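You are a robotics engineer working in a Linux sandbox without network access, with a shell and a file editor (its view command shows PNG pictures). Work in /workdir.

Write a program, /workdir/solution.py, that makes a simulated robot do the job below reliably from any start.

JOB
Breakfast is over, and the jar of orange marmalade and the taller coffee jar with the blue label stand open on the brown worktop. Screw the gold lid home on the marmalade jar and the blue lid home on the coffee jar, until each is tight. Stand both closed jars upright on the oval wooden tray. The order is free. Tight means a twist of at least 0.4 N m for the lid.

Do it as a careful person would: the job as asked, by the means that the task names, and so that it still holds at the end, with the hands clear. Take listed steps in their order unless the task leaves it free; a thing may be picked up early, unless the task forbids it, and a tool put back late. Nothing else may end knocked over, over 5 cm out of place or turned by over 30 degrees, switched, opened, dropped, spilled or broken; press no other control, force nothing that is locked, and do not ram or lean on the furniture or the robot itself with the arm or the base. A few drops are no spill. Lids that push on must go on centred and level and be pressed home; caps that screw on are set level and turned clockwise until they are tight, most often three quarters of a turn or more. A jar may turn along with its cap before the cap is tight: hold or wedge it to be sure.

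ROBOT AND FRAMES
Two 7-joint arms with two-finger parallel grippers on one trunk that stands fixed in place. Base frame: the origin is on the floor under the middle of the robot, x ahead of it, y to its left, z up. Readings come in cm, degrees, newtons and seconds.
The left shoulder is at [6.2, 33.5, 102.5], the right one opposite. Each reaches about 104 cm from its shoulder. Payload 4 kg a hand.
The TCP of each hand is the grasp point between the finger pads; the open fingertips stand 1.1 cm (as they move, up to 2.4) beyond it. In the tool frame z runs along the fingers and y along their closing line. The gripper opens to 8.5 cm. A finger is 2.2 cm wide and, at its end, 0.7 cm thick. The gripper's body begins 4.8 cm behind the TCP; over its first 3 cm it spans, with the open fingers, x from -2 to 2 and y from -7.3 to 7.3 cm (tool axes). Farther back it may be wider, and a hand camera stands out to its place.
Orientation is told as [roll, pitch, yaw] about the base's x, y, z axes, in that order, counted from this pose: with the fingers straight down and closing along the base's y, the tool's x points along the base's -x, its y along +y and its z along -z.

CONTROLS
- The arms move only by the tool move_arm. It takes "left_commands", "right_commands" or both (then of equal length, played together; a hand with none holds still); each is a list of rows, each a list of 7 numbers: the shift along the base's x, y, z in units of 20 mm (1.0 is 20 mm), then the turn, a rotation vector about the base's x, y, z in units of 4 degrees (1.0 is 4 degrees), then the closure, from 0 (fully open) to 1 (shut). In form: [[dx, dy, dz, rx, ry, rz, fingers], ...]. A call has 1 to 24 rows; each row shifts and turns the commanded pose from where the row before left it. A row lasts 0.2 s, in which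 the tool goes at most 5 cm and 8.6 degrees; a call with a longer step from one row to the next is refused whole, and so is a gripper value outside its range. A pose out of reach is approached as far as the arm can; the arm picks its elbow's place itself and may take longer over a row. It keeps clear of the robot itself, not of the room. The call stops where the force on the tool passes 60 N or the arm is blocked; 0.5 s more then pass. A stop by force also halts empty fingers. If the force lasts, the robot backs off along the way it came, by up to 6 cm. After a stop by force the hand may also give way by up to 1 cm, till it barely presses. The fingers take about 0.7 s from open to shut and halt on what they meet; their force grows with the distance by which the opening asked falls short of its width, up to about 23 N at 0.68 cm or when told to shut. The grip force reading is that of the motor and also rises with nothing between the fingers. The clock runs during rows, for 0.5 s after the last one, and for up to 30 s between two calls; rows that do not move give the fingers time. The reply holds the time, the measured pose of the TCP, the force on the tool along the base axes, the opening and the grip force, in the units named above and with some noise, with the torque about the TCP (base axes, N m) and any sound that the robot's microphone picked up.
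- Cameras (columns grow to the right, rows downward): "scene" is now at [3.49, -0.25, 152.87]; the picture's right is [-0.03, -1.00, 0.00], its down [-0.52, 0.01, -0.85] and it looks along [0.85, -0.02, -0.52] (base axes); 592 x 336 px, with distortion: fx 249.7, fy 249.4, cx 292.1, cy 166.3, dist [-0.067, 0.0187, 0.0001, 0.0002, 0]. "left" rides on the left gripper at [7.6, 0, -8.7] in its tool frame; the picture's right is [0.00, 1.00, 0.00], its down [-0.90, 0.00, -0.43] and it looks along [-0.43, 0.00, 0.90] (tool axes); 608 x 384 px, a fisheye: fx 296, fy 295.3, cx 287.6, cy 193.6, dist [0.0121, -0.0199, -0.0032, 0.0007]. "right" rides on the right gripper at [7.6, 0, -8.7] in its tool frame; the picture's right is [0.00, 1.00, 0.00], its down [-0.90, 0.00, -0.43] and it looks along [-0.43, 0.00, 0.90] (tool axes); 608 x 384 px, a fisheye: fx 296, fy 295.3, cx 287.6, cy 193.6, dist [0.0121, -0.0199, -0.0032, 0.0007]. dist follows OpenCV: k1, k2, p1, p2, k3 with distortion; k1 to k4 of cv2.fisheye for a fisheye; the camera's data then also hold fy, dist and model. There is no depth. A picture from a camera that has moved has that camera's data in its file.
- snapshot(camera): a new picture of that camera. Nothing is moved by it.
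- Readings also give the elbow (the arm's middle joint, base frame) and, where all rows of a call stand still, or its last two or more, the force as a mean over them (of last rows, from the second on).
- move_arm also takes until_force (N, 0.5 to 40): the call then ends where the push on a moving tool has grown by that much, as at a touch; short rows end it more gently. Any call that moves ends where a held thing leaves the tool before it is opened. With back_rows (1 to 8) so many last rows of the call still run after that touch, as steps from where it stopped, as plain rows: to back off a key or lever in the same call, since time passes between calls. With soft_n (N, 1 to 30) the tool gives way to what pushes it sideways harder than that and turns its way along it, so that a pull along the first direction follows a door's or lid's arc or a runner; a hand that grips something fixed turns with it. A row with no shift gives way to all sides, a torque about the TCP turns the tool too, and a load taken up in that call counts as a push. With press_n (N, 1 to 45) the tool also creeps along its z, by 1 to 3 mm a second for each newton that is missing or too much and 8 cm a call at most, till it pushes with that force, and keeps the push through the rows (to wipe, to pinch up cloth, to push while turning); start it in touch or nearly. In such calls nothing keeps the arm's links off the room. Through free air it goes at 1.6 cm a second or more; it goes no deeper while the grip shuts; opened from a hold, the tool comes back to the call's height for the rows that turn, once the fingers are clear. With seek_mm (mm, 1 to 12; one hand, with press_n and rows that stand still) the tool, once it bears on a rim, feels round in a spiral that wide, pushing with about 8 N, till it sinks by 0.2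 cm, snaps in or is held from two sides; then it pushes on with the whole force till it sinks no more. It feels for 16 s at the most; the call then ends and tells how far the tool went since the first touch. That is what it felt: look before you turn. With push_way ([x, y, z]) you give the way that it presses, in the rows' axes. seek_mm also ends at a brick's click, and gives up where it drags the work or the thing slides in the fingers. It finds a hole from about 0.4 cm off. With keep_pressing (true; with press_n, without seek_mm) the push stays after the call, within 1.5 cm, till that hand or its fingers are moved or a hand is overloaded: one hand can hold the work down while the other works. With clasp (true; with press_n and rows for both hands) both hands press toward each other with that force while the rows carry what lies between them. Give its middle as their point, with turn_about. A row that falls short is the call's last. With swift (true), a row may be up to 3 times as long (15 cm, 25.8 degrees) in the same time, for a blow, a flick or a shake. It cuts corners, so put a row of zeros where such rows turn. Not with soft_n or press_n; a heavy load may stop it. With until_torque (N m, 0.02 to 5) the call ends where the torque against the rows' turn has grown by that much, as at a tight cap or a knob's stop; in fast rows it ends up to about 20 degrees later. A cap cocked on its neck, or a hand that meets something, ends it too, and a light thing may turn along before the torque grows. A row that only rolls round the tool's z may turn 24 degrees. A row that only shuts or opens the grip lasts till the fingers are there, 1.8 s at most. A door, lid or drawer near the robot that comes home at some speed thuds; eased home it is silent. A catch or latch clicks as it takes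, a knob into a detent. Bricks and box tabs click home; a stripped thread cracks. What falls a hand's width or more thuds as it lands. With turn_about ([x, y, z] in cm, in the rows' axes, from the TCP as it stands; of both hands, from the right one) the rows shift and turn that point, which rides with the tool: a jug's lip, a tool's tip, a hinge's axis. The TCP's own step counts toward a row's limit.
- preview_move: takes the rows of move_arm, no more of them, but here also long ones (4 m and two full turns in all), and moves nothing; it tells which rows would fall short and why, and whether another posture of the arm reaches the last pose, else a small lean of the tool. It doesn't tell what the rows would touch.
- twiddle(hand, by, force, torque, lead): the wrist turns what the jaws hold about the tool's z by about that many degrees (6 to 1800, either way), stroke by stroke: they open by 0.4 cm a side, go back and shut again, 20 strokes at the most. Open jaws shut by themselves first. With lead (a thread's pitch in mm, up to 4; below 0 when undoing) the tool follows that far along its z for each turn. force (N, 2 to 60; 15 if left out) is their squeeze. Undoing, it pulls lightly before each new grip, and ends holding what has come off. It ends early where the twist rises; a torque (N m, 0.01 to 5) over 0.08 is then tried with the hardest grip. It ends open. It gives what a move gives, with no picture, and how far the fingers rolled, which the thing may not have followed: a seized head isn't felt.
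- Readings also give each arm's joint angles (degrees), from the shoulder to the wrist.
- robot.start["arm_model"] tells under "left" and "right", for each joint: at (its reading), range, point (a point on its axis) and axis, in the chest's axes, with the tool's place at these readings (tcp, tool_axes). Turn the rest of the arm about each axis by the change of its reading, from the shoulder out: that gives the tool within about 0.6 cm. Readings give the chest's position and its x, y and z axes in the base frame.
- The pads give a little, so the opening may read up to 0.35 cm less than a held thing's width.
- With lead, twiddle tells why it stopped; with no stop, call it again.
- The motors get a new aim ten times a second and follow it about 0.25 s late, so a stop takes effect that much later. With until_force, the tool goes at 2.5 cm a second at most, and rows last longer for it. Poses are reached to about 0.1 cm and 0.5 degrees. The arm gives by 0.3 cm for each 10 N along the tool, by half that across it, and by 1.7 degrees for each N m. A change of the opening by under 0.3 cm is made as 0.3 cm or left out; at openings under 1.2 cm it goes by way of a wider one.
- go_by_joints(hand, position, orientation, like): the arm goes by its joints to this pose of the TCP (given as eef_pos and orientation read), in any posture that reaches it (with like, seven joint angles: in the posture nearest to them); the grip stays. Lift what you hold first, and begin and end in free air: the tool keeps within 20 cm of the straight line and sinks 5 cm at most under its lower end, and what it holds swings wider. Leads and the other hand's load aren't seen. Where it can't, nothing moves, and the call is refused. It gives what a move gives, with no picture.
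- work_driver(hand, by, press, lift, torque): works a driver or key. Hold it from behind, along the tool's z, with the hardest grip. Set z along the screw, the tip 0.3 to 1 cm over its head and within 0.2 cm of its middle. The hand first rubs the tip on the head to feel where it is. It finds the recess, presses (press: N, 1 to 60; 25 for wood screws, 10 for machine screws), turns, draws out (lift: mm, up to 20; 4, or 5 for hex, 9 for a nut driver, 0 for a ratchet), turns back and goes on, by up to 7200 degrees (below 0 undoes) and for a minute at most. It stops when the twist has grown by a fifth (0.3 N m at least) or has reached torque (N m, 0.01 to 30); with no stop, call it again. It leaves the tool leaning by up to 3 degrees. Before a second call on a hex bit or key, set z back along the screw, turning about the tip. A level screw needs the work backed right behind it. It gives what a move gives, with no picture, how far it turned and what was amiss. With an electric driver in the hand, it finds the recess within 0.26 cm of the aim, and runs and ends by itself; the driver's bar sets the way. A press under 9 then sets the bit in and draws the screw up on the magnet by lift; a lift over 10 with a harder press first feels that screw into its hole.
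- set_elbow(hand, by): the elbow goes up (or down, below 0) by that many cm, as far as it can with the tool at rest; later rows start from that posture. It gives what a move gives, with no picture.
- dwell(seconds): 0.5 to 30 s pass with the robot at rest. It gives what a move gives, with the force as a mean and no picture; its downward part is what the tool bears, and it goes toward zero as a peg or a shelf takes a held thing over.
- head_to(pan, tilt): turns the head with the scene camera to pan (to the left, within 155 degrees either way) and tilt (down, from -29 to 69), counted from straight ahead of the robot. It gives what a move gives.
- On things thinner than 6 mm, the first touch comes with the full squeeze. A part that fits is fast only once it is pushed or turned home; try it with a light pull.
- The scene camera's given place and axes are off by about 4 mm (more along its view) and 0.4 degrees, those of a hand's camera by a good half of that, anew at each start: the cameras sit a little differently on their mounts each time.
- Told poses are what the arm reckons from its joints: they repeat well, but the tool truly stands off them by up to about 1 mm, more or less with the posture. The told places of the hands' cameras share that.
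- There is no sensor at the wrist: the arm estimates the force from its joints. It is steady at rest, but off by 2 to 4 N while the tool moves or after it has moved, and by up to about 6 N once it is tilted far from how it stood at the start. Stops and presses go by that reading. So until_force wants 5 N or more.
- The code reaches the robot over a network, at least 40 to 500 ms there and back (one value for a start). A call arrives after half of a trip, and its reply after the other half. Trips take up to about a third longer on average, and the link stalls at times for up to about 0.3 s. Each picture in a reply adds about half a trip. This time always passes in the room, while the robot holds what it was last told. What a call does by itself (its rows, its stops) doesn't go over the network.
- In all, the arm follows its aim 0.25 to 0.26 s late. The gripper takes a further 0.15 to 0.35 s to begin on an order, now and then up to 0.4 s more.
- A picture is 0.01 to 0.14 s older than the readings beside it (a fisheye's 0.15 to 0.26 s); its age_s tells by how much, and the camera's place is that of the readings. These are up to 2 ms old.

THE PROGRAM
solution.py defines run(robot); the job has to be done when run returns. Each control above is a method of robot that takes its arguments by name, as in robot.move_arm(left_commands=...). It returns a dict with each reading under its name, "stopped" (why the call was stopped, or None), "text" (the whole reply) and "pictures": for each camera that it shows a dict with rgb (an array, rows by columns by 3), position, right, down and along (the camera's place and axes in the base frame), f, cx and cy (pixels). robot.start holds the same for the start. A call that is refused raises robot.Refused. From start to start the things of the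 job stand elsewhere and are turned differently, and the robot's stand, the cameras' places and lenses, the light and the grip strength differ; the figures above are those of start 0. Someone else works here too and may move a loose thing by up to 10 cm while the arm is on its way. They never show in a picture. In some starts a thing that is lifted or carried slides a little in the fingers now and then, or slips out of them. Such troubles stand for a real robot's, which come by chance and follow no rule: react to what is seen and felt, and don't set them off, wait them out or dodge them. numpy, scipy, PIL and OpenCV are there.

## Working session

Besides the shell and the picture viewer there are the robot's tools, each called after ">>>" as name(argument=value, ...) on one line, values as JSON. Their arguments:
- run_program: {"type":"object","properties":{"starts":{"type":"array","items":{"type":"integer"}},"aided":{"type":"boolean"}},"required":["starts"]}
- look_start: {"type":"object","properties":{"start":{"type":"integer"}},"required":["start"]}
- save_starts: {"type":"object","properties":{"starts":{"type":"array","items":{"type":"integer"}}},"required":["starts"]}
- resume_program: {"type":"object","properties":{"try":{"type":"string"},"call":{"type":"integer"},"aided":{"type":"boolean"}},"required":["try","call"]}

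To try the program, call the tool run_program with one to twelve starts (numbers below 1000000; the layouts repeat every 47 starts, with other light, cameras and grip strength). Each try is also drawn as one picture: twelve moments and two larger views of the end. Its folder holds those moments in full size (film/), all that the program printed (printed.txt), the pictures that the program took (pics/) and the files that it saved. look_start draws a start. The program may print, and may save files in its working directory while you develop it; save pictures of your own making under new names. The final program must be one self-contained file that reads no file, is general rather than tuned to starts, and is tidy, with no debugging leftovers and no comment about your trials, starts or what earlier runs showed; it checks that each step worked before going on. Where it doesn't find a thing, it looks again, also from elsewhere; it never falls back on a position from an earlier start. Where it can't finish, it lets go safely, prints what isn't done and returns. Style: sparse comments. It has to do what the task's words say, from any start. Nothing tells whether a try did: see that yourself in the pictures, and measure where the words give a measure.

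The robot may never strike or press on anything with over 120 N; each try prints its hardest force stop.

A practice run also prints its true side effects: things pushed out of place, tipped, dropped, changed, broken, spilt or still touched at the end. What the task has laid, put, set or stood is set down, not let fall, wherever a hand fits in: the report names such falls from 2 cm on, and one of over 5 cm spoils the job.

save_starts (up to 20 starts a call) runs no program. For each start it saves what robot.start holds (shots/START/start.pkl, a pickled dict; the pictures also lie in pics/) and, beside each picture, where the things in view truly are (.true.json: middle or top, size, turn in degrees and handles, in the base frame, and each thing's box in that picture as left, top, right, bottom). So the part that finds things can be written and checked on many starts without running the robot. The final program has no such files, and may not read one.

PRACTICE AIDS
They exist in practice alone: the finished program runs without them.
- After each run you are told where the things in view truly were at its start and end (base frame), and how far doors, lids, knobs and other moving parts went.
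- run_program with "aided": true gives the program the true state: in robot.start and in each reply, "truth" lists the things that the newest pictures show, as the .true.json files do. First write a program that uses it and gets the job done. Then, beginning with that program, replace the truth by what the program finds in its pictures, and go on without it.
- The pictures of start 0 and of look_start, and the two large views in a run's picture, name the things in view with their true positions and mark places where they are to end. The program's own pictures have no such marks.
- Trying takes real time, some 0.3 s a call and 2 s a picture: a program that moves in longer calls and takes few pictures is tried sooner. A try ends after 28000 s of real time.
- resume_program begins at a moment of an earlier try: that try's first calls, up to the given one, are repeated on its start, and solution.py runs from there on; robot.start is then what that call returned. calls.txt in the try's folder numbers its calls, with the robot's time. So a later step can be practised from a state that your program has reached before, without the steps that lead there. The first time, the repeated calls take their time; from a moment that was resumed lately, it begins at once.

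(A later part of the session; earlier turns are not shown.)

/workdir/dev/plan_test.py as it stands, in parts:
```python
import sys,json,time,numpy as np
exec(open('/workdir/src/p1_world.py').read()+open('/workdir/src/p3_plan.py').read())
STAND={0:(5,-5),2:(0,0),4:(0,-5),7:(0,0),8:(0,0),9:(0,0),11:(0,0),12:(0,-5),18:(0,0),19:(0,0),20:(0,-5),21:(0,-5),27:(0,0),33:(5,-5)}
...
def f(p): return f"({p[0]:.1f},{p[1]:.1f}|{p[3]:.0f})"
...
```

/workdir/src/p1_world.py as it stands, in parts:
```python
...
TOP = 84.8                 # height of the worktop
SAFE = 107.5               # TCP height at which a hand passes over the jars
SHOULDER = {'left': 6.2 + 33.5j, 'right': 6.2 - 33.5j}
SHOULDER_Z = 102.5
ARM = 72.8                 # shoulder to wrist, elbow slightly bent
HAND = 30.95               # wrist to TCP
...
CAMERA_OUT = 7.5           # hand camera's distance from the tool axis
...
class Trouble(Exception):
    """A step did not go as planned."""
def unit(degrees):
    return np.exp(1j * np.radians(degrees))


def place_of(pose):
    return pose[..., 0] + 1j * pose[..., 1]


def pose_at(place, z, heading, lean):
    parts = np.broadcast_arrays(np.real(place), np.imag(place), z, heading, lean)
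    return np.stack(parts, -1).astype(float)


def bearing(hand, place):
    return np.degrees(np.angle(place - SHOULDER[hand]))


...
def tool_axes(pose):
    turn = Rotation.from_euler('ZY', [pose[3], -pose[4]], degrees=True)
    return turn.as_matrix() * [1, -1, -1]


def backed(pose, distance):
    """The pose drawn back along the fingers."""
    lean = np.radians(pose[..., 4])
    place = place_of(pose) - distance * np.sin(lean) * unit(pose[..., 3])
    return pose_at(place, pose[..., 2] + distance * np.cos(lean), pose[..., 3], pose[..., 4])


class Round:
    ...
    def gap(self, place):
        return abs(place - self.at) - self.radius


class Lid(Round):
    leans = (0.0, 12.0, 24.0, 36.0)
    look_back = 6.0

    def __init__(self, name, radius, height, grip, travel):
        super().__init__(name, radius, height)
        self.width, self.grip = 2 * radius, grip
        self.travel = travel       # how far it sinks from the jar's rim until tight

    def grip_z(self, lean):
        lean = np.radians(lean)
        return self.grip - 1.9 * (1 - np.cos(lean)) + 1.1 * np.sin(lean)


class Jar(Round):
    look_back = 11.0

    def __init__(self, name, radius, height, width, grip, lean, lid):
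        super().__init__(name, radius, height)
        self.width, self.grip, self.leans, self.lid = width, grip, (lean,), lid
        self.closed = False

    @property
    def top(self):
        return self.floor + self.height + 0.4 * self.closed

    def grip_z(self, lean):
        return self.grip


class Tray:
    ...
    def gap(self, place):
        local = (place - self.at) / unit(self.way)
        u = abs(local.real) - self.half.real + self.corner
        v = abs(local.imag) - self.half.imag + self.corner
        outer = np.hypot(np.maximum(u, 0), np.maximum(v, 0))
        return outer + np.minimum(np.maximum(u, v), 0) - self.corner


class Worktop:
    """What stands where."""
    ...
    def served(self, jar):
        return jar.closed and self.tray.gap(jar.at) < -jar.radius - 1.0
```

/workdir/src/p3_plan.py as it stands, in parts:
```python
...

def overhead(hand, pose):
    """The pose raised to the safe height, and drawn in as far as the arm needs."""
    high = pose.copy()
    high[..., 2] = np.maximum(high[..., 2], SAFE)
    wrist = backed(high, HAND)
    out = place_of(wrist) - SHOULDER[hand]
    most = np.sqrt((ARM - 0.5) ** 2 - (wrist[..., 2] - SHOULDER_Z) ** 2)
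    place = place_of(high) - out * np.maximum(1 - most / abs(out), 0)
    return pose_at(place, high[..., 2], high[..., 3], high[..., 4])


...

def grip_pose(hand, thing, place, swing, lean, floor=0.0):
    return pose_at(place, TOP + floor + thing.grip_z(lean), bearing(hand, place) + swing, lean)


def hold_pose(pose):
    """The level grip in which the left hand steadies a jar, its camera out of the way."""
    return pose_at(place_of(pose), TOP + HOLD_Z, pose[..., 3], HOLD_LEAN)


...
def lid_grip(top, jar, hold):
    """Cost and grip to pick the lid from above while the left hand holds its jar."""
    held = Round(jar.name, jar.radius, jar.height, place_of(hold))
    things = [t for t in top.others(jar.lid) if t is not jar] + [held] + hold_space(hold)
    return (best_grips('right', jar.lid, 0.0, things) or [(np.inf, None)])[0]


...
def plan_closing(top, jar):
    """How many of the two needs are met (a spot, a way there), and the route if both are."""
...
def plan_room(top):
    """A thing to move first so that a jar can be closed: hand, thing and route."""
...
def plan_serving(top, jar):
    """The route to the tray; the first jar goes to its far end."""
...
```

```bash
cd /workdir/src && cat > p4_act.py <<'E'


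# ---------------------------------------------------------------- acting

class Body:
    """The robot and its latest readings."""

    def __init__(self, robot):
        self.robot, self.state = robot, robot.start

    def call(self, control, **arguments):
        try:
            reply = getattr(self.robot, control)(**arguments)
        except self.robot.Refused as refusal:
            raise Trouble(f'{control} was refused: {refusal}') from None
        if 'left_eef_pos' in reply:
            self.state = reply
        return reply


class Arm:
    def __init__(self, body, name):
        self.body, self.name = body, name
        self.mirror = 1 if name == 'right' else -1
        self.closure = 0.0

    def read(self, key):
        return np.array(self.body.state[f'{self.name}_{key}'])

    @property
    def axes(self):
        return Rotation.from_euler('xyz', self.read('orientation'), degrees=True).as_matrix() * [-1, 1, -1]

    @property
    def pose(self):
        position, (_, y, z) = self.read('eef_pos'), self.axes.T
        expected = bearing(self.name, place_of(position)) + self.mirror * self.read('joint angles')[6]
        heading = expected + np.degrees(np.angle(1j * place_of(y) / unit(expected)))
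        lean = np.degrees(np.arctan2((place_of(z) / unit(heading)).real, -z[2]))
        return np.array([*position, heading, lean])

    def rows(self, poses, step, turn):
        last, axes, rows = self.pose, self.axes, []
        for pose in poses:
            change = pose - last
            count = max(np.linalg.norm(change[:3]) / step, np.linalg.norm(change[3:]) / turn, 1)
            for point in np.linspace(last, pose, int(np.ceil(count)) + 1)[1:]:
                spin = Rotation.from_matrix(tool_axes(point) @ axes.T).as_rotvec(degrees=True)
                rows.append([*(point - last)[:3] / 2, *spin / 4, self.closure])
                last, axes = point, tool_axes(point)
        return rows

    def play(self, rows, **options):
        """Run rows; returns why they were stopped, if they were."""
        for i in range(0, len(rows), 24):
            commands = {f'{self.name}_commands': np.array(rows[i:i + 24], float).tolist()}
            stopped = self.body.call('move_arm', **commands, **options)['stopped']
            if stopped:
                return stopped
        return None

    def still(self, count=1):
        return [[0, 0, 0, 0, 0, 0, self.closure]] * count

    def move(self, *poses, step=4.0, turn=7.0, within=1.0, **options):
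        stopped = self.play(self.rows(poses, step, turn) + self.still(), **options)
        if stopped or np.linalg.norm((self.pose - poses[-1])[:3]) > within:
            raise Trouble(f'the {self.name} hand did not arrive ({stopped or "it fell short"})')

    def lower(self, z, force=7.0):
        """Go straight down to z or until the hand bears on something."""
        pose = self.pose
        pose[2] = z
        return self.play(self.rows([pose], 0.3, 7.0), until_force=force)

    def grip(self, closure):
        self.closure = closure
        self.play(self.still())
        return self.read('grip_width')

    def holds(self, thing):
        return self.closure > 0 and abs(self.read('grip_width') - thing.width) < 0.45

    def fold(self, pose):
        """Go by the joints to a pose, with the elbow up and the wrist untwisted."""
        base = self.mirror * bearing(self.name, place_of(pose))
        like = [base, 5, 0, 135, 0, -35, 0] if pose[4] > 60 else [base, 5, 0, 100, 0, 35, 0]
        orientation = Rotation.from_matrix(tool_axes(pose) * [-1, 1, -1]).as_euler('xyz', degrees=True)
        reply = self.body.call('go_by_joints', hand=self.name, position=pose[:3].tolist(),
                               orientation=orientation.tolist(), like=[float(q) for q in like])
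        if reply['stopped']:
            raise Trouble(f'the {self.name} arm did not arrive ({reply["stopped"]})')

    def withdraw(self, distance):
        """Open, draw the fingers back and rise."""
        self.grip(0.0)
        back = backed(self.pose, distance)
        self.move(within_reach(self.name, back), step=2.5, within=3.0)
        self.move(overhead(self.name, back), within=3.0)


LEFT_REST = np.array([52.0, 16.0, 114.0, -26.0, 70.0])
RIGHT_REST = np.array([55.0, -21.0, 113.0, 14.0, 40.0])
RIGHT_LEVEL = np.array([58.0, -22.0, 112.0, 12.0, 72.0])


class Job:
    def __init__(self, robot):
        self.body = Body(robot)
        self.left, self.right = Arm(self.body, 'left'), Arm(self.body, 'right')
        self.top = Worktop()
        self.eyes = Eyes(self.body, self.top, (self.left, self.right))

    def rest(self, arm):
        pose = LEFT_REST if arm is self.left else RIGHT_REST
        if arm.pose[2] < SAFE - 1:
            arm.withdraw(11.0 if arm.pose[4] > 60 else 5.0)
        if arm is self.right and arm.pose[4] > 60:
            arm.move(RIGHT_LEVEL)
            arm.fold(pose)
        elif abs(arm.pose - pose).max() > 2:
            arm.move(pose)

    def survey(self, thorough):
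        """Find everything, from more places if the views from the rest poses aren't enough."""
        views = self.eyes.take('scene', 'left', 'right')
        if not thorough and self.eyes.survey(views):
            return
        for left, right in (((4, -13, -1, 6, -2), (10, -3, 1, 0, 5)), ((8, 4, 4, -12, -4), (7, 12, 3, -25, 0))):
            for arm, rest, change in ((self.left, LEFT_REST, left), (self.right, RIGHT_REST, right)):
                arm.move(rest + change)
                views += self.eyes.take(arm.name)
                arm.move(rest)
            if self.eyes.survey(views):
                return
        raise Trouble('not everything was found')

    def approach(self, arm, thing, grip):
        """Bring the open hand round a thing, looking again on the way; returns the grip."""
        planned = place_of(grip)
        high, look = way_in(arm.name, thing, grip)
        arm.move(high)
        self.eyes.watch(arm)
        arm.move(look)
        self.eyes.aim(arm, thing)
        if abs(thing.at - planned) > 1.2:
            raise Trouble(f'the {thing.name} is not where it was')
        grip = pose_at(thing.at, *grip[2:])
        arm.move(backed(grip, thing.stand_off), step=2.0)
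        arm.move(grip, step=1.0, until_force=12)
        return grip

    def seize(self, arm, thing):
        width = arm.grip(1.0)
        if not arm.holds(thing):
            raise Trouble(f'the fingers closed to {width:.1f} cm, not on the {thing.name}')

    def carry(self, arm, thing, poses):
        """Take a thing along a route and set it down; the open hand stays round it."""
        self.approach(arm, thing, poses[0])
        self.seize(arm, thing)
        first = pose_at(thing.at, *poses[1][2:])
        try:
            arm.move(first, step=0.6, within=2.0)
            arm.move(*poses[2:-1], step=1.6, turn=4.0)
            self.eyes.carried(arm, thing)
        finally:
            if arm.holds(thing):
                arm.lower(poses[-1][2] - 0.5)
            thing.at = place_of(arm.pose)
            arm.grip(0.0)
        thing.floor = self.top.tray.inside * (self.top.tray.gap(thing.at) < 0)

    def close(self, jar, poses):
        left, right, lid = self.left, self.right, jar.lid
        if len(poses) > 1:
            self.carry(left, jar, poses)
        else:
            self.approach(left, jar, poses[0])
        hold = hold_pose(left.pose)
        left.move(hold, step=1.0, turn=3.0)
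        self.seize(left, jar)
        grip = lid_grip(self.top, jar, hold)[1]
        if grip is None:
            raise Trouble(f'there is no room to pick the {lid.name}')
        grip = self.approach(right, lid, grip)
        self.seize(right, lid)
        self.eyes.held(lid)
        high, look = way_in('right', lid, grip)
        right.move(backed(grip, lid.stand_off), look, high, step=2.5)
        self.start_thread(jar)
        self.tighten(jar)

    def start_thread(self, jar):
        right, lid = self.right, jar.lid
        out = bearing('right', jar.at)
        on_rim = TOP + jar.height + lid.grip
        for attempt in range(3):
            right.move(pose_at(jar.at - CAMERA_OUT * unit(out + 60), SAFE, out + 60, 0))
            mouth = self.eyes.mouth(jar)
            self.eyes.held(lid)
            above = pose_at(mouth, on_rim + 0.9, out + 150, 0)
            right.move(overhead('right', above), above, step=2.0)
            right.move(above)
            right.lower(on_rim - lid.travel, force=6.0)
            turned = right.pose - [0, 0, 0, 220, 0]
            right.play(right.rows([turned], 1.0, 10.0), press_n=6, until_torque=0.5)
            if on_rim - right.pose[2] > 0.6 * lid.travel:
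                return
            right.move(pose_at(mouth, on_rim + 0.9, *right.pose[3:]), step=0.5)
            right.move(overhead('right', right.pose))
        raise Trouble(f'the {lid.name} did not find its thread')

    def tighten(self, jar):
        right = self.right
        for attempt in range(3):
            self.body.call('twiddle', hand='right', by=540, force=20, torque=0.7, lead=3)
            right.grip(1.0)
            before = right.read('torque')[2]
            right.play(right.rows([right.pose - [0, 0, 0, 5, 0]], 1.0, 2.5) + right.still(3))
            twist = right.read('torque')[2] - before
            right.grip(0.0)
            if twist > 0.5:
                jar.closed = True
                return
        raise Trouble(f'the {jar.lid.name} did not get tight')

    def next_step(self):
        top = self.top
        for jar in top.jars:
            if jar.closed and not top.served(jar):
                poses = plan_serving(top, jar)
                if poses:
                    return self.carry(self.left, jar, poses)
        for jar in top.open_jars:
            poses = plan_closing(top, jar)[1]
            if poses:
                return self.close(jar, poses)
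        plan = plan_room(top)
        if plan is None:
            raise Trouble('there is no room to go on')
        hand, thing, poses = plan
        arm = getattr(self, hand)
        if arm is self.right and isinstance(thing, Jar):
            arm.fold(RIGHT_LEVEL)
        return self.carry(arm, thing, poses)

    def work(self):
        self.left.fold(LEFT_REST)
        self.right.fold(RIGHT_REST)
        self.body.call('head_to', pan=-3, tilt=40)
        troubles, thorough = 0, True
        for _ in range(24):
            try:
                self.rest(self.right)
                self.rest(self.left)
                if troubles == 6:
                    break
                self.survey(thorough)
                if all(self.top.served(jar) for jar in self.top.jars):
                    return
                self.next_step()
                thorough = False
            except Trouble as trouble:
                print(f'Looking again: {trouble}.')
                troubles, thorough = troubles + 1, True


def run(robot):
    Job(robot).work()
E
python - <<'E'
import re
p='/workdir/src/p3_plan.py'; s=open(p).read()
old=s[s.index('def overhead(hand, pose):'):s.index('def grip_pose(')]
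new='''def within_reach(hand, pose, arm=ARM):
    """The pose, drawn in towards the shoulder as far as the arm needs."""
    wrist = backed(pose, HAND)
    out = place_of(wrist) - SHOULDER[hand]
    most = np.sqrt(arm ** 2 - (wrist[..., 2] - SHOULDER_Z) ** 2)
    place = place_of(pose) - out * np.maximum(1 - most / abs(out), 0)
    return pose_at(place, pose[..., 2], pose[..., 3], pose[..., 4])


def overhead(hand, pose):
    high = pose_at(place_of(pose), np.maximum(pose[..., 2], SAFE), pose[..., 3], pose[..., 4])
    return within_reach(hand, high, ARM - 0.5)


def way_in(hand, thing, grip):
    """The poses on the way to a grip: overhead, then where the camera looks at the thing."""
    look = within_reach(hand, backed(grip, thing.look_back))
    return overhead(hand, look), look


'''
open(p,'w').write(s.replace(old,new))
p='/workdir/src/p1_world.py'; s=open(p).read()
s=s.replace("    look_back = 6.0\n","    look_back, stand_off = 6.0, 2.0\n").replace("    look_back = 11.0\n","    look_back, stand_off = 11.0, 6.0\n")
open(p,'w').write(s)
E
cat > /workdir/dev/truth_eyes.py <<'E'

class Eyes:
    def __init__(s, body, top, arms): s.body, s.top, s.arms = body, top, arms; s.known={}
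    def take(s,*cams):
        for c in cams: s.body.call('snapshot',camera=c)
        return []
    def sync(s,only=None):
        k=LOG['known']; out=0
        for t in s.top.things:
            if t.name in k and (only is None or t is only):
                p=complex(*k[t.name]['centre'][:2])
                if t.at is not None: out=max(out,abs(p-t.at))
                t.at=p
                if t is s.top.tray: t.way=k[t.name]['yaw']+90
        if s.top.front is None and 'blue lid' in k:
            p=s.top.jars[1].lid.at; s.top.front=p.real-8; s.top.side=p.imag-12.8
        return out
    def survey(s,views):
        s.sync(); return all(t.at is not None for t in s.top.things)
    def watch(s,arm):
        s.take(arm.name)
        if s.sync()>1.5: raise Trouble('something has moved')
    def aim(s,arm,thing):
        s.take(arm.name); s.sync(thing)
    def carried(s,arm,thing): s.take(arm.name)
    def held(s,lid):
        if s.body.state['right_eef_pos'][2]<95: s.take('right')
    def mouth(s,jar):
        s.take('right'); s.sync(jar)
        return jar.at+OFF.pop(0) if OFF else jar.at
OFF=[]
E
cat > /workdir/dev/log.py <<'E'

# ---- dev logging
import pickle, sys, inspect
LOG={'known':{},'shots':[],'n':0}
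def _name(t):
    n=t['name']
    if n=='lid' and 'size' in t: return 'blue lid' if t['size'][2]>2 else 'gold lid'
    return {'orange marmalade jar':'marmalade jar','coffee jar':'coffee jar','oval wooden tray':'tray','salt shaker':'salt'}.get(n)
_call=Body.call
def _logged(s,control,**k):
    o=_call(s,control,**k); LOG['n']+=1; st=s.state
    stack=[f.function for f in inspect.stack()[1:9] if f.function not in('play','_logged','work','run','take','<listcomp>','next_step')]
    tag='<'.join(stack[:3])
    for t in o.get('truth') or []:
        n=_name(t)
        if n and 'size' in t:
            old=LOG['known'].get(n); LOG['known'][n]=t
            if old and (np.linalg.norm(np.subtract(old['centre'],t['centre']))>.25 or abs(old['tilt']-t['tilt'])>1): print(f'        * {n} {old["centre"]} -> {t["centre"]} tilt {t["tilt"]} yaw {t["yaw"]}')
    if control=='snapshot':
        c=k['camera']; pic=o['pictures'][c]; top=LOG['job'].top
        LOG['shots'].append({'n':LOG['n'],'cam':c,'tag':tag,'pic':{a:b for a,b in pic.items() if a!='rgb'},'truth':{_name(t):t for t in o.get('truth') or [] if _name(t) and 'size' in t},'known':dict(LOG['known']),
            'state':{a:b for a,b in st.items() if a not in('pictures','text','truth','arm_model')},'closed':[j.closed for j in top.jars],'at':{t.name:t.at for t in top.things}})
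        pickle.dump(LOG['shots'],open('shots.pkl','wb'))
        print(f"{LOG['n']:3d} {st['time']:6.1f} snap {c} {tag}")
    else:
        h='left' if 'left_commands' in k or k.get('hand')=='left' else 'right'
        a=getattr(LOG['job'],h); f=lambda v,d=1:' '.join(f'{x:.{d}f}' for x in v)
        ex=[l for l in o['text'].split('\n') if l.strip() and not any(l.startswith(x) for x in('time','left_','right_','chest','head pan','truth')) and 'joints allow' not in l]
        print(f"{LOG['n']:3d} {st['time']:6.1f} {h[0].upper()} {control[:7]} {tag} | {f(a.pose[:3],2)} {f(a.pose[3:])} F {f(st[h+'_contact_force'])} Tz {st['right_torque'][2]} {st['left_torque'][2]} w {st[h+'_grip_width']} {st[h+'_grip_force']} q {f(st[h+'_joint angles'],0)}", *ex)
    return o
Body.call=_logged
_init=Job.__init__
def _init2(s,robot): LOG['job']=s; _init(s,robot)
Job.__init__=_init2
E
cat > /workdir/dev/build_aided.sh <<'E'
cd /workdir; cat src/p1_world.py dev/truth_eyes.py src/p3_plan.py src/p4_act.py dev/log.py $@ > solution.py; python -c "import ast;ast.parse(open('solution.py').read())"
E
sh /workdir/dev/build_aided.sh; cd /workdir; python dev/plan_test.py | cut -c1-40 | grep -c True
```

```text
37
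```

>>> run_program(starts=[2], aided=true)

```text
start 2: the program ran to its end; ended at 413 s after 264 calls; force stops 0; side effects: none; picture: runs/018_start2/film.png
truly, at the start (base frame, cm): orange marmalade jar middle [85.6, -9.8, 89.9], turned 1.0 degrees; oval wooden tray middle [77.7, 15.4, 85.6], turned 109.0 degrees; coffee jar middle [90.6, -27.8, 92.9], turned -57.0 degrees
truly, at the end (base frame, cm): orange marmalade jar middle [83.8, 17.1, 90.5], turned 51.0 degrees; oval wooden tray middle [77.7, 15.4, 85.6], turned 109.0 degrees; coffee jar middle [75.6, -20.4, 92.9], turned -51.0 degrees; lid middle [69.4, -8.4, 86.1], turned -108.0 degrees; lid middle [83.8, 17.1, 95.3], turned 128.0 degrees; salt shaker middle [68.2, 46.0, 89.2], turned -90.0 degrees
truly, parts that move: sliding worktop slides from 0 (shut) to 305 (open) mm: 0 at the start, 0 to 0 on the way, 0 at the end; passenger headrest slides from 0 (shut) to 60 (open) mm: -0 at the start, -0 to -0 on the way, -0 at the end; narrow seat headrest slides from 0 (shut) to 60 (open) mm: -0 at the start, -0 to -0 on the way, -0 at the end
odule><_run_code
243  382.1 snap left survey<<module><_run_code
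244  382.1 snap right survey<<module><_run_code
245  384.6 L move_ar move<survey<<module> | 56.00 3.08 112.94 -20.0 67.9 F -2.3 4.3 1.5 Tz 0.01 -0.25 w 8.48 0.0 q 104 19 80 122 13 -13 -32
246  384.6 snap left survey<<module><_run_code
247  387.0 L move_ar move<survey<<module> | 52.00 15.94 114.03 -25.9 69.9 F -1.8 2.1 0.7 Tz -0.01 -0.02 w 8.48 0.1 q 145 10 145 136 58 -31 -49
248  388.3 R move_ar move<survey<<module> | 64.99 -24.01 113.92 14.0 44.8 F 0.0 -1.3 -0.8 Tz 0.05 -0.01 w 8.51 0.0 q 9 10 4 94 -13 31 17
249  388.3 snap right survey<<module><_run_code
250  389.8 R move_ar move<survey<<module> | 54.97 -21.03 113.01 14.0 40.3 F -0.1 -1.4 -0.4 Tz 0.13 -0.11 w 8.51 0.1 q 16 -0 3 105 -1 35 2
251  393.4 L move_ar move<approach<carry | 64.75 -16.26 107.10 -16.8 76.9 F -12.3 27.8 11.6 Tz 0.55 -3.44 w 8.48 0.1 q 89 54 65 94 -16 -12 -38
Looking again: the left hand did not arrive (it fell short).
252  396.9 L move_ar move<rest<<module> | 52.46 14.33 114.44 -23.8 71.0 F -2.3 4.3 1.5 Tz 0.2 -0.3 w 8.48 0.1 q 145 10 137 135 40 -25 -34
Looking again: the left hand did not arrive (it fell short).
253  398.0 L move_ar move<rest<<module> | 51.99 16.03 114.09 -26.0 69.6 F -3.3 2.3 1.8 Tz 0.32 0.19 w 8.48 0.1 q 154 8 152 135 58 -30 -49
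254  398.0 snap scene survey<<module><_run_code
255  398.0 snap left survey<<module><_run_code
256  398.0 snap right survey<<module><_run_code
257  400.6 L move_ar move<survey<<module> | 56.03 2.96 112.93 -20.1 68.1 F -2.4 4.4 3.7 Tz 0.12 -0.18 w 8.48 0.0 q 104 19 79 122 12 -14 -30
258  400.6 snap left survey<<module><_run_code
259  403.0 L move_ar move<survey<<module> | 51.97 16.01 114.05 -25.7 70.0 F -2.6 4.3 1.1 Tz 0.14 -0.2 w 8.48 0.1 q 146 9 146 136 57 -31 -49
260  404.3 R move_ar move<survey<<module> | 65.03 -24.06 113.98 13.8 44.9 F 0.5 -2.4 -1.4 Tz 0.27 -0.18 w 8.51 0.1 q 9 10 4 94 -13 32 17
261  404.3 snap right survey<<module><_run_code
262  405.8 R move_ar move<survey<<module> | 54.94 -20.96 113.01 14.1 40.1 F 1.2 -2.5 -1.7 Tz 0.27 -0.06 w 8.51 0.0 q 16 -0 3 105 -0 35 1
263  409.5 L move_ar move<approach<carry | 64.52 -16.24 107.11 -16.7 76.3 F -12.8 27.8 12.4 Tz 0.47 -3.3 w 8.48 0.1 q 88 53 64 94 -18 -11 -36
Looking again: the left hand did not arrive (it fell short).
264  413.2 L move_ar move<rest<<module> | 52.64 14.45 114.51 -23.8 70.8 F -2.6 3.3 1.0 Tz 0.04 -0.1 w 8.48 0.1 q 147 9 138 135 39 -25 -34
Looking again: the left hand did not arrive (it fell short).
```

```bash
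cd /workdir; sed 's/<<module><_run_code//; s/<<module>//' runs/018_start2/printed.txt | cut -c1-260 | head -150
```

```text
  1    9.1 L go_by_j fold | 52.02 15.97 114.01 -25.9 70.0 F -1.3 6.0 0.1 Tz 0.01 -0.52 w 8.51 0.1 q 44 -7 28 135 26 -20 -18
  2   17.4 R go_by_j fold | 54.96 -20.98 113.03 14.1 40.0 F -1.0 -1.0 -0.8 Tz 0.11 -0.52 w 8.51 0.1 q 20 -0 7 104 -0 36 1
  3   18.6 R head_to <module><_run_code<_run_module_as_main | 54.96 -20.98 113.02 14.1 40.0 F -1.1 -0.9 -0.8 Tz 0.11 -0.52 w 8.51 0.1 q 21 -0 7 104 -0 36 1
  4   18.6 snap scene survey
  5   18.6 snap left survey
  6   18.6 snap right survey
  7   21.2 L move_ar move<survey | 56.00 2.96 113.01 -20.1 67.8 F -2.8 5.9 2.2 Tz 0.3 -0.42 w 8.51 0.1 q 60 8 22 121 -49 -21 37
  8   21.2 snap left survey
  9   23.3 L move_ar move<survey | 51.94 16.07 114.02 -25.9 70.1 F -2.1 2.3 2.3 Tz 0.25 0.07 w 8.51 0.0 q 60 -10 43 136 17 -19 -8
 10   24.7 R move_ar move<survey | 65.02 -24.07 114.02 14.0 44.9 F 1.4 -2.7 -0.5 Tz 0.27 -0.11 w 8.51 0.1 q 12 10 9 94 -16 32 20
 11   24.7 snap right survey
 12   26.2 R move_ar move<survey | 54.99 -21.02 113.00 14.0 40.3 F 0.2 -2.1 -0.2 Tz 0.14 -0.15 w 8.51 0.2 q 21 -0 7 105 -0 35 1
 13   28.8 R move_ar move<approach<carry | 70.08 -7.58 107.39 46.4 11.9 F 0.1 -1.3 2.4 Tz 0.06 -0.17 w 8.51 0.1 q 20 52 3 20 -8 97 27
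 14   28.8 snap right watch<approach<carry
 15   30.6 R move_ar move<approach<carry | 72.15 -6.89 93.10 46.4 11.8 F -1.0 -1.0 1.0 Tz 0.1 -0.11 w 8.51 0.2 q 20 54 2 42 -8 73 29
 16   30.6 snap right aim<approach<carry
 17   31.9 R move_ar move<approach<carry | 72.73 -6.36 89.22 46.3 12.2 F 0.5 -1.5 0.4 Tz 0.06 -0.11 w 8.51 0.1 q 20 56 2 45 -8 68 30
 18   33.5 R move_ar move<approach<carry | 72.99 -6.00 87.27 46.3 11.9 F -0.5 -1.8 -0.7 Tz 0.11 -0.1 w 8.51 0.0 q 20 58 2 45 -8 66 29
 19   35.3 R move_ar grip<seize<carry | 72.99 -6.00 87.31 46.2 11.9 F -0.4 -1.5 -0.6 Tz 0.11 -0.1 w 6.08 31.1 q 20 58 2 45 -8 66 29
        * gold lid [73.1, -6.1, 85.5] -> [73.1, -6.0, 86.6] tilt 1 yaw -90.0
 20   36.5 R move_ar move<carry | 73.01 -5.97 88.40 46.3 11.9 F -1.0 -1.0 1.2 Tz 0.05 -0.11 w 6.08 31.0 q 20 58 2 43 -8 69 29
        * gold lid [73.1, -6.0, 86.6] -> [69.7, -6.4, 86.7] tilt 0 yaw -97.0
 21   40.8 R move_ar move<carry | 69.59 -6.36 88.47 39.6 12.2 F 0.2 -0.3 0.1 Tz 0.07 -0.09 w 6.08 30.7 q 23 51 6 57 -10 60 23
 22   40.8 snap right carried<carry
        * gold lid [69.7, -6.4, 86.7] -> [69.6, -6.4, 85.5] tilt 0 yaw -97.0
 23   42.9 R move_ar lower<carry | 69.52 -6.38 87.29 39.5 12.2 F 0.2 -0.8 1.2 Tz 0.03 -0.05 w 6.08 30.7 q 23 52 6 58 -10 58 23 stopped in row 6 (right hand): the force on the tool changed by as much as was asked; the commanded pose now lies on the row's line, 
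 24   44.1 R move_ar grip<carry | 69.52 -6.37 87.29 39.6 12.2 F 0.6 -0.7 1.0 Tz 0.03 -0.06 w 8.51 0.0 q 23 52 6 58 -10 58 23
 25   44.8 R move_ar grip<withdraw<rest | 69.52 -6.37 87.29 39.6 12.2 F 0.5 -0.6 0.7 Tz 0.03 -0.06 w 8.51 0.2 q 23 52 6 58 -10 58 23
 26   46.0 R move_ar move<withdraw<rest | 68.73 -7.05 92.18 39.3 12.2 F -0.4 -1.1 0.6 Tz 0.1 -0.03 w 8.51 0.1 q 23 48 5 57 -9 64 23
 27   47.7 R move_ar move<withdraw<rest | 68.67 -7.05 107.61 39.8 12.0 F 0.9 -1.8 -0.3 Tz 0.0 -0.02 w 8.51 0.1 q 22 48 6 30 -8 92 20
 28   49.9 R move_ar move<rest | 55.00 -20.98 112.88 14.2 40.3 F 0.6 -2.3 -0.2 Tz 0.17 -0.19 w 8.51 0.0 q 23 -0 10 105 -2 35 2
 29   49.9 snap scene survey
 30   49.9 snap left survey
 31   49.9 snap right survey
 32   52.8 L move_ar move<approach<carry | 76.47 -4.88 107.47 -28.6 71.9 F -3.3 4.3 1.0 Tz 0.13 -0.12 w 8.51 0.1 q 50 40 36 91 34 -25 -51
 33   52.8 snap left watch<approach<carry
 34   54.5 L move_ar move<approach<carry | 76.40 -4.71 93.90 -28.5 71.9 F -3.4 3.3 3.0 Tz 0.14 -0.12 w 8.51 0.1 q 52 56 41 96 17 -41 -44
 35   54.5 snap left aim<approach<carry
 36   56.0 L move_ar move<approach<carry | 80.59 -7.12 92.32 -28.6 72.1 F -2.9 4.3 2.5 Tz 0.15 -0.17 w 8.51 0.1 q 49 61 38 85 17 -36 -46
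 37   59.2 L move_ar move<approach<carry | 85.61 -9.79 90.62 -28.6 72.0 F -5.3 3.7 1.4 Tz 0.17 0.08 w 8.51 0.1 q 45 67 36 70 20 -28 -49
 38   61.0 L move_ar grip<seize<carry | 85.61 -9.81 90.62 -28.6 71.9 F -5.4 5.2 0.9 Tz 0.17 -0.02 w 7.15 31.2 q 45 67 36 70 20 -28 -49
 39   62.4 L move_ar move<carry<close | 85.66 -9.78 92.11 -28.6 72.4 F -0.7 5.1 2.8 Tz 0.15 -0.36 w 7.2 0.1 q 44 66 35 70 21 -28 -50
        * marmalade jar [85.7, -9.7, 89.9] -> [73.0, -23.8, 91.8] tilt 1 yaw -2.0
        * blue lid [72.0, -19.0, 86.1] -> [66.3, -25.3, 86.1] tilt 0 yaw -102.0
 40   67.7 L move_ar move<carry<close | 73.02 -23.85 93.91 -33.4 71.5 F -2.1 5.7 -3.3 Tz 0.09 -0.29 w 7.15 31.1 q 64 63 42 76 10 -22 -46
        * marmalade jar [73.0, -23.8, 91.8] -> [71.2, -26.6, 91.8] tilt 0 yaw -3.0
        * blue lid [66.3, -25.3, 86.1] -> [64.4, -26.0, 86.1] tilt 0 yaw -123.0
 41   69.1 L move_ar move<carry<close | 71.18 -26.60 93.89 -34.8 71.6 F -1.0 3.2 -3.2 Tz 0.09 -0.15 w 7.15 30.9 q 66 64 41 74 9 -21 -46
 42   69.1 snap left carried<carry<close
        * marmalade jar [71.2, -26.6, 91.8] -> [71.2, -26.6, 90.0] tilt 0 yaw -3.0
 43   71.7 L move_ar lower<carry<close | 71.15 -26.67 92.05 -34.8 72.0 F -1.6 4.9 1.1 Tz 0.19 -0.24 w 7.15 31.1 q 66 66 42 74 6 -22 -45 stopped in row 9 (left hand): the force on the tool changed by as much as was asked; the commanded pose now lies on the row'
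 44   72.8 L move_ar grip<carry<close | 71.16 -26.68 92.09 -34.8 71.7 F -2.1 5.2 2.9 Tz 0.19 -0.32 w 8.51 0.0 q 66 66 42 74 7 -22 -45
 45   74.8 L move_ar move<close | 71.17 -26.64 90.71 -35.1 89.2 F -2.1 5.1 0.0 Tz 0.17 -0.23 w 8.51 0.1 q 72 82 54 76 -22 -42 -40
 46   76.5 L move_ar grip<seize<close | 71.16 -26.65 90.72 -35.0 89.3 F -2.5 5.1 0.0 Tz 0.17 -0.19 w 7.15 31.0 q 72 82 54 76 -22 -42 -40
 47   78.9 R move_ar move<approach<close | 63.84 -8.87 107.45 38.2 0.0 F -0.8 -0.4 1.0 Tz 0.04 -0.13 w 8.51 0.0 q 24 51 6 22 -5 107 17
 48   78.9 snap right watch<approach<close
Looking again: something has moved.
 49   81.4 R move_ar move<rest | 55.09 -20.93 113.04 14.0 40.0 F -0.5 -2.5 0.1 Tz 0.21 -0.19 w 8.51 0.0 q 22 0 9 104 -1 36 1
 50   82.6 L move_ar grip<withdraw<rest | 71.16 -26.65 90.73 -35.0 89.3 F -2.8 4.0 -0.8 Tz 0.22 -0.14 w 8.48 0.0 q 72 82 54 76 -22 -42 -39
 51   84.3 L move_ar move<withdraw<rest | 62.13 -20.35 90.83 -34.9 89.3 F -2.0 4.4 0.9 Tz 0.18 -0.17 w 8.48 0.0 q 82 78 53 100 -21 -57 -44
 52   86.3 L move_ar move<withdraw<rest | 62.19 -20.31 107.53 -35.1 89.1 F -3.7 6.4 2.7 Tz 0.28 -0.25 w 8.51 0.0 q 84 56 60 103 -4 -46 -43
 53   90.0 L move_ar move<rest | 51.95 15.95 114.05 -26.0 70.0 F -3.4 2.8 1.5 Tz 0.19 -0.06 w 8.48 0.1 q 136 11 138 136 60 -34 -53
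 54   90.0 snap scene survey
 55   90.0 snap left survey
 56   90.0 snap right survey
 57   92.2 L move_ar move<survey | 56.02 3.03 112.98 -20.0 67.9 F -3.3 3.2 1.0 Tz 0.23 -0.08 w 8.51 0.0 q 105 21 83 122 23 -14 -43
 58   92.2 snap left survey
 59   94.1 L move_ar move<survey | 51.98 15.94 113.94 -25.9 70.1 F -1.9 4.3 1.1 Tz 0.21 -0.18 w 8.48 0.2 q 137 11 138 136 59 -34 -51
 60   95.5 R move_ar move<survey | 64.99 -24.10 113.99 14.2 45.0 F -0.1 -1.9 -0.4 Tz 0.35 -0.25 w 8.51 0.1 q 13 10 10 95 -17 32 21
 61   95.5 snap right survey
 62   96.9 R move_ar move<survey | 54.97 -20.94 112.99 13.8 40.1 F -0.2 -1.6 -1.4 Tz 0.15 -0.29 w 8.51 0.1 q 23 -0 9 105 1 35 -0
 63  100.8 L move_ar move<approach<carry | 63.45 -19.38 107.47 -43.0 71.9 F -2.4 5.9 1.5 Tz 0.2 -0.16 w 8.51 0.1 q 78 48 63 96 43 -38 -74
 64  100.8 snap left watch<approach<carry
 65  102.6 L move_ar move<approach<carry | 63.59 -19.49 93.95 -42.9 72.0 F -1.2 2.9 3.0 Tz 0.27 -0.04 w 8.51 0.0 q 77 65 62 100 22 -50 -66
 66  102.6 snap left aim<approach<carry
 67  104.0 L move_ar move<approach<carry | 66.95 -22.77 92.40 -42.5 72.1 F -4.4 1.7 3.7 Tz 0.23 0.4 w 8.51 0.0 q 74 69 60 90 22 -44 -69
 68  107.3 L move_ar move<approach<carry | 71.28 -26.63 90.49 -42.4 72.1 F -3.1 5.0 2.2 Tz 0.24 0.0 w 8.48 0.1 q 69 74 58 76 23 -36 -72
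 69  109.0 L move_ar grip<seize<carry | 71.23 -26.68 90.52 -42.5 72.1 F -2.8 4.3 2.6 Tz 0.25 -0.03 w 7.04 31.1 q 69 74 58 76 23 -36 -72
        * marmalade jar [71.2, -26.6, 90.0] -> [71.2, -26.5, 93.8] tilt 0 yaw 0.0
 70  111.2 L move_ar move<carry<close | 71.24 -26.57 94.37 -43.0 72.0 F -2.5 3.5 -3.8 Tz 0.24 -0.06 w 6.96 29.1 q 68 69 57 76 29 -35 -74
        * marmalade jar [71.2, -26.5, 93.8] -> [72.5, -21.6, 92.8] tilt 0 yaw 19.0
 71  115.5 L move_ar move<carry<close | 72.55 -21.66 93.38 -23.7 71.9 F -0.7 4.4 -3.7 Tz 0.21 -0.22 w 6.96 29.1 q 76 72 62 77 15 -15 -74
 72  115.5 snap left carried<carry<close
        * marmalade jar [72.5, -21.6, 92.8] -> [72.5, -21.6, 90.0] tilt 0 yaw 19.0
 73  119.0 L move_ar lower<carry<close | 72.58 -21.67 90.56 -23.7 71.9 F -1.1 5.1 -1.0 Tz 0.23 -0.34 w 6.96 28.2 q 76 76 64 77 13 -17 -77 stopped in row 12 (left hand): the force on the tool changed by as much as was asked; the commanded pose now lies on the r
 74  120.1 L move_ar grip<carry<close | 72.58 -21.68 90.58 -23.6 71.9 F -2.0 4.7 0.4 Tz 0.22 -0.27 w 8.51 0.1 q 76 76 64 77 13 -17 -76
 75  122.1 L move_ar move<close | 72.53 -21.75 90.80 -23.8 89.0 F -3.1 6.0 1.5 Tz 0.21 -0.4 w 8.51 0.0 q 82 100 86 78 -20 -21 -78
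 76  124.0 L move_ar grip<seize<close | 72.53 -21.67 90.78 -23.8 89.0 F -3.8 3.7 1.9 Tz 0.22 0.03 w 6.96 30.6 q 82 99 86 78 -20 -22 -78
 77  126.8 R move_ar move<approach<close | 63.79 -8.86 107.51 53.2 0.0 F -1.3 -1.2 1.4 Tz -0.1 -0.08 w 8.51 0.1 q 24 51 5 22 -4 108 32
 78  126.8 snap right watch<approach<close
 79  128.6 R move_ar move<approach<close | 69.62 -6.41 93.04 53.2 0.0 F -0.3 0.1 1.3 Tz -0.11 -0.26 w 8.51 0.0 q 23 63 5 22 -4 95 32
 80  128.6 snap right aim<approach<close
 81  129.9 R move_ar move<approach<close | 69.60 -6.44 89.04 53.2 0.0 F -0.8 -1.9 0.8 Tz 0.12 -0.25 w 8.51 0.1 q 24 63 5 30 -4 87 32
 82  131.5 R move_ar move<approach<close | 69.64 -6.43 87.08 53.2 0.0 F -0.3 -0.5 1.2 Tz 0.14 -0.26 w 8.51 0.1 q 24 63 4 32 -4 84 32
 83  133.3 R move_ar grip<seize<close | 69.64 -6.41 87.09 53.2 0.1 F -0.4 -0.6 1.0 Tz 0.13 -0.25 w 6.05 31.2 q 24 63 4 32 -4 84 32
 84  133.3 snap right held<close
        * gold lid [69.7, -6.5, 85.5] -> [63.9, -8.9, 105.9] tilt 0 yaw -97.0
 85  136.2 R move_ar move<close | 63.87 -8.87 107.49 53.2 0.1 F -0.3 -1.2 -0.4 Tz 0.01 -0.41 w 6.05 31.0 q 23 51 4 22 -3 107 32
        * gold lid [63.9, -8.9, 105.9] -> [69.9, -28.7, 105.9] tilt 0 yaw -80.0
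 86  138.3 R move_ar move<start_thread<close | 69.88 -28.63 107.53 69.9 -0.1 F 0.5 -1.1 0.2 Tz -0.01 -0.31 w 6.05 30.8 q 4 58 2 5 -2 116 66
 87  138.3 snap right mouth<start_thread<close
        * gold lid [69.9, -28.7, 105.9] -> [72.6, -21.6, 96.6] tilt 1 yaw 6.0
 88  143.0 R move_ar move<start_thread<close | 72.52 -21.52 98.24 160.1 -0.3 F 0.5 -1.5 0.5 Tz 0.07 -0.31 w 6.0 29.1 q 9 61 -6 19 6 101 149
 89  144.0 R move_ar move<start_thread<close | 72.52 -21.68 98.22 160.1 0.4 F -0.9 0.1 1.4 Tz 0.09 -0.29 w 6.0 29.2 q 9 61 -6 17 5 102 150
        * gold lid [72.6, -21.7, 96.6] -> [72.5, -21.6, 95.1] tilt 0 yaw 6.0
 90  146.0 R move_ar lower<start_thread<close | 72.46 -21.60 96.65 160.0 0.3 F -1.2 -0.4 5.0 Tz 0.11 -0.19 w 6.0 29.1 q 8 60 -6 23 5 97 149
        * gold lid [72.5, -21.6, 95.1] -> [72.5, -21.6, 94.8] tilt 0 yaw 147.0
 91  152.3 R move_ar start_thread<close | 72.47 -21.63 96.39 -59.4 0.4 F -1.3 0.5 6.5 Tz 0.07 0.03 w 6.0 28.9 q 14 59 20 25 -16 97 -65
 92  166.2 R twiddle tighten<close | 72.49 -21.70 96.35 -50.6 -0.0 F -0.1 0.0 0.7 Tz -0.05 -0.32 w 7.49 0.0 q 13 59 17 25 -15 97 -56 fingers rolled: 40.0 strokes: 2 stopped: the twist at the wrist rose to the torque asked for
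 93  168.1 R move_ar grip<tighten<close | 72.52 -21.67 96.37 -50.6 -0.0 F -1.8 0.2 1.3 Tz -0.08 -0.3 w 6.08 30.4 q 13 59 17 25 -15 97 -56
 94  169.6 R move_ar tighten<close | 72.53 -21.70 96.37 -54.4 0.1 F -1.7 -0.5 0.6 Tz 0.68 -1.02 w 6.05 29.8 q 13 59 18 25 -15 97 -60
 95  170.8 R move_ar grip<tighten<close | 72.53 -21.70 96.37 -55.4 0.1 F -1.6 0.0 1.0 Tz 0.09 -0.22 w 8.51 0.0 q 13 59 18 25 -15 97 -61
 96  171.6 R move_ar grip<withdraw<rest | 72.53 -21.70 96.37 -55.4 0.1 F -1.7 0.0 1.2 Tz 0.09 -0.21 w 8.51 0.1 q 13 59 18 25 -15 97 -61
 97  172.9 R move_ar move<withdraw<rest | 71.54 -21.88 101.36 -55.4 0.1 F -0.8 0.2 0.2 Tz 0.03 -0.27 w 8.51 0.0 q 12 59 17 16 -15 106 -62
 98  174.1 R move_ar move<withdraw<rest | 67.97 -22.42 107.58 -55.3 0.1 F -0.6 -1.0 1.4 Tz 0.1 -0.12 w 8.51 0.1 q 13 52 18 20 -14 109 -62
 99  177.3 R move_ar move<rest | 55.08 -21.04 112.91 13.9 40.0 F 0.2 -0.8 -0.1 Tz 0.0 0.09 w 8.51 0.1 q 26 -0 12 105 -0 35 1
100  178.5 L move_ar grip<withdraw<rest | 72.54 -21.65 90.81 -23.7 89.0 F -3.8 3.5 1.5 Tz -0.01 0.03 w 8.51 0.1 q 82 99 86 78 -20 -22 -78
101  180.2 L move_ar move<withdraw<rest | 62.50 -17.27 90.95 -23.8 89.0 F -1.7 4.0 -0.1 Tz 0.02 -0.11 w 8.51 0.0 q 95 99 82 101 -18 -31 -80
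102  182.0 L move_ar move<withdraw<rest | 62.46 -17.16 107.57 -23.7 89.0 F -3.3 3.8 0.8 Tz 0.09 -0.19 w 8.51 0.1 q 95 74 85 103 2 -30 -75
103  184.6 L move_ar move<rest | 51.97 15.93 113.88 -26.1 70.3 F -0.8 3.0 -0.1 Tz 0.24 -0.22 w 8.51 0.0 q 110 22 123 136 67 -49 -64
104  184.6 snap scene survey
105  184.6 snap left survey
106  184.6 snap right survey
107  187.6 L move_ar move<approach<carry | 64.57 -14.94 107.56 -39.5 71.7 F -1.9 4.8 1.0 Tz 0.19 -0.11 w 8.51 0.1 q 79 50 70 100 44 -42 -78
108  187.6 snap left watch<approach<carry
109  189.3 L move_ar move<approach<carry | 64.54 -14.87 93.80 -39.6 72.0 F -2.7 4.2 1.3 Tz 0.19 -0.05 w 8.51 0.1 q 77 68 67 105 22 -54 -70
110  189.3 snap left aim<approach<carry
111  190.8 L move_ar move<approach<carry | 68.16 -18.08 92.40 -39.7 72.2 F -0.2 4.9 1.4 Tz 0.18 -0.32 w 8.51 0.1 q 74 71 66 95 21 -49 -72
112  193.9 L move_ar move<approach<carry | 72.62 -21.51 90.51 -39.7 72.2 F -4.0 5.9 3.3 Tz 0.19 -0.1 w 8.51 0.0 q 69 75 63 82 22 -42 -75
113  195.6 L move_ar grip<seize<carry | 72.60 -21.62 90.59 -40.0 72.0 F -2.2 3.5 4.0 Tz 0.18 -0.24 w 7.12 31.3 q 69 74 63 81 22 -42 -75
        * marmalade jar [72.6, -21.6, 90.0] -> [72.7, -21.5, 92.7] tilt 0 yaw 21.0
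        * gold lid [72.6, -21.6, 94.8] -> [72.7, -21.5, 97.5] tilt 0 yaw 98.0
114  197.4 L move_ar move<carry | 72.64 -21.54 93.38 -39.4 71.6 F -3.8 4.0 -2.6 Tz 0.19 0.06 w 7.12 30.8 q 69 71 63 81 27 -40 -77
        * marmalade jar [72.7, -21.5, 92.7] -> [81.3, 3.1, 92.9] tilt 0 yaw 38.0
        * gold lid [72.7, -21.5, 97.5] -> [81.3, 3.1, 97.7] tilt 0 yaw 115.0
115  202.7 L move_ar move<carry | 81.32 3.09 93.51 -22.4 72.0 F -2.1 3.7 -2.9 Tz 0.2 -0.08 w 7.12 30.8 q 56 71 67 94 24 -48 -75
        * marmalade jar [81.3, 3.1, 92.9] -> [83.9, 17.1, 92.6] tilt 2 yaw 49.0
        * gold lid [81.3, 3.1, 97.7] -> [84.1, 17.0, 97.4] tilt 2 yaw 126.0
116  206.1 L move_ar move<carry | 83.89 17.02 93.47 -11.9 72.1 F -3.1 2.0 -2.8 Tz 0.18 0.03 w 7.12 30.7 q 48 71 69 97 23 -51 -76
117  206.1 snap left carried<carry
        * marmalade jar [83.9, 17.0, 92.6] -> [84.1, 17.0, 90.7] tilt 4 yaw 52.0
        * gold lid [84.1, 17.0, 97.4] -> [84.4, 16.9, 95.5] tilt 4 yaw 129.0
118  208.6 L move_ar lower<carry | 83.88 17.00 91.64 -12.0 72.5 F -2.5 5.3 0.0 Tz 0.24 -0.41 w 7.12 30.6 q 48 73 68 97 20 -52 -74 stopped in row 9 (left hand): the force on the tool changed by as much as was asked; the commanded pose now lies on the row's line
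        * marmalade jar [84.1, 17.0, 90.7] -> [83.8, 17.1, 90.5] tilt 0 yaw 51.0
        * gold lid [84.4, 16.9, 95.5] -> [83.8, 17.1, 95.3] tilt 0 yaw 128.0
119  210.0 L move_ar grip<carry | 83.88 17.00 91.66 -12.0 72.0 F -2.8 5.7 2.2 Tz 0.23 -0.47 w 8.48 0.1 q 48 73 68 97 20 -51 -74
120  210.8 L move_ar grip<withdraw<rest | 83.88 17.00 91.64 -12.0 72.0 F -2.7 5.7 2.2 Tz 0.23 -0.46 w 8.48 0.1 q 48 73 68 97 20 -51 -74
121  212.6 L move_ar move<withdraw<rest | 73.59 19.16 95.09 -12.0 72.0 F -1.1 4.9 1.7 Tz 0.22 -0.33 w 8.48 0.1 q 54 66 72 118 22 -63 -69
122  214.1 L move_ar move<withdraw<rest | 73.63 19.19 107.44 -12.2 72.1 F -2.1 5.6 0.2 Tz 0.25 -0.43 w 8.48 0.0 q 59 49 80 113 42 -52 -75
123  216.1 L move_ar move<rest | 52.03 16.08 113.90 -25.9 70.1 F -2.2 5.0 1.6 Tz 0.33 -0.34 w 8.48 0.2 q 104 27 122 136 69 -55 -68
```

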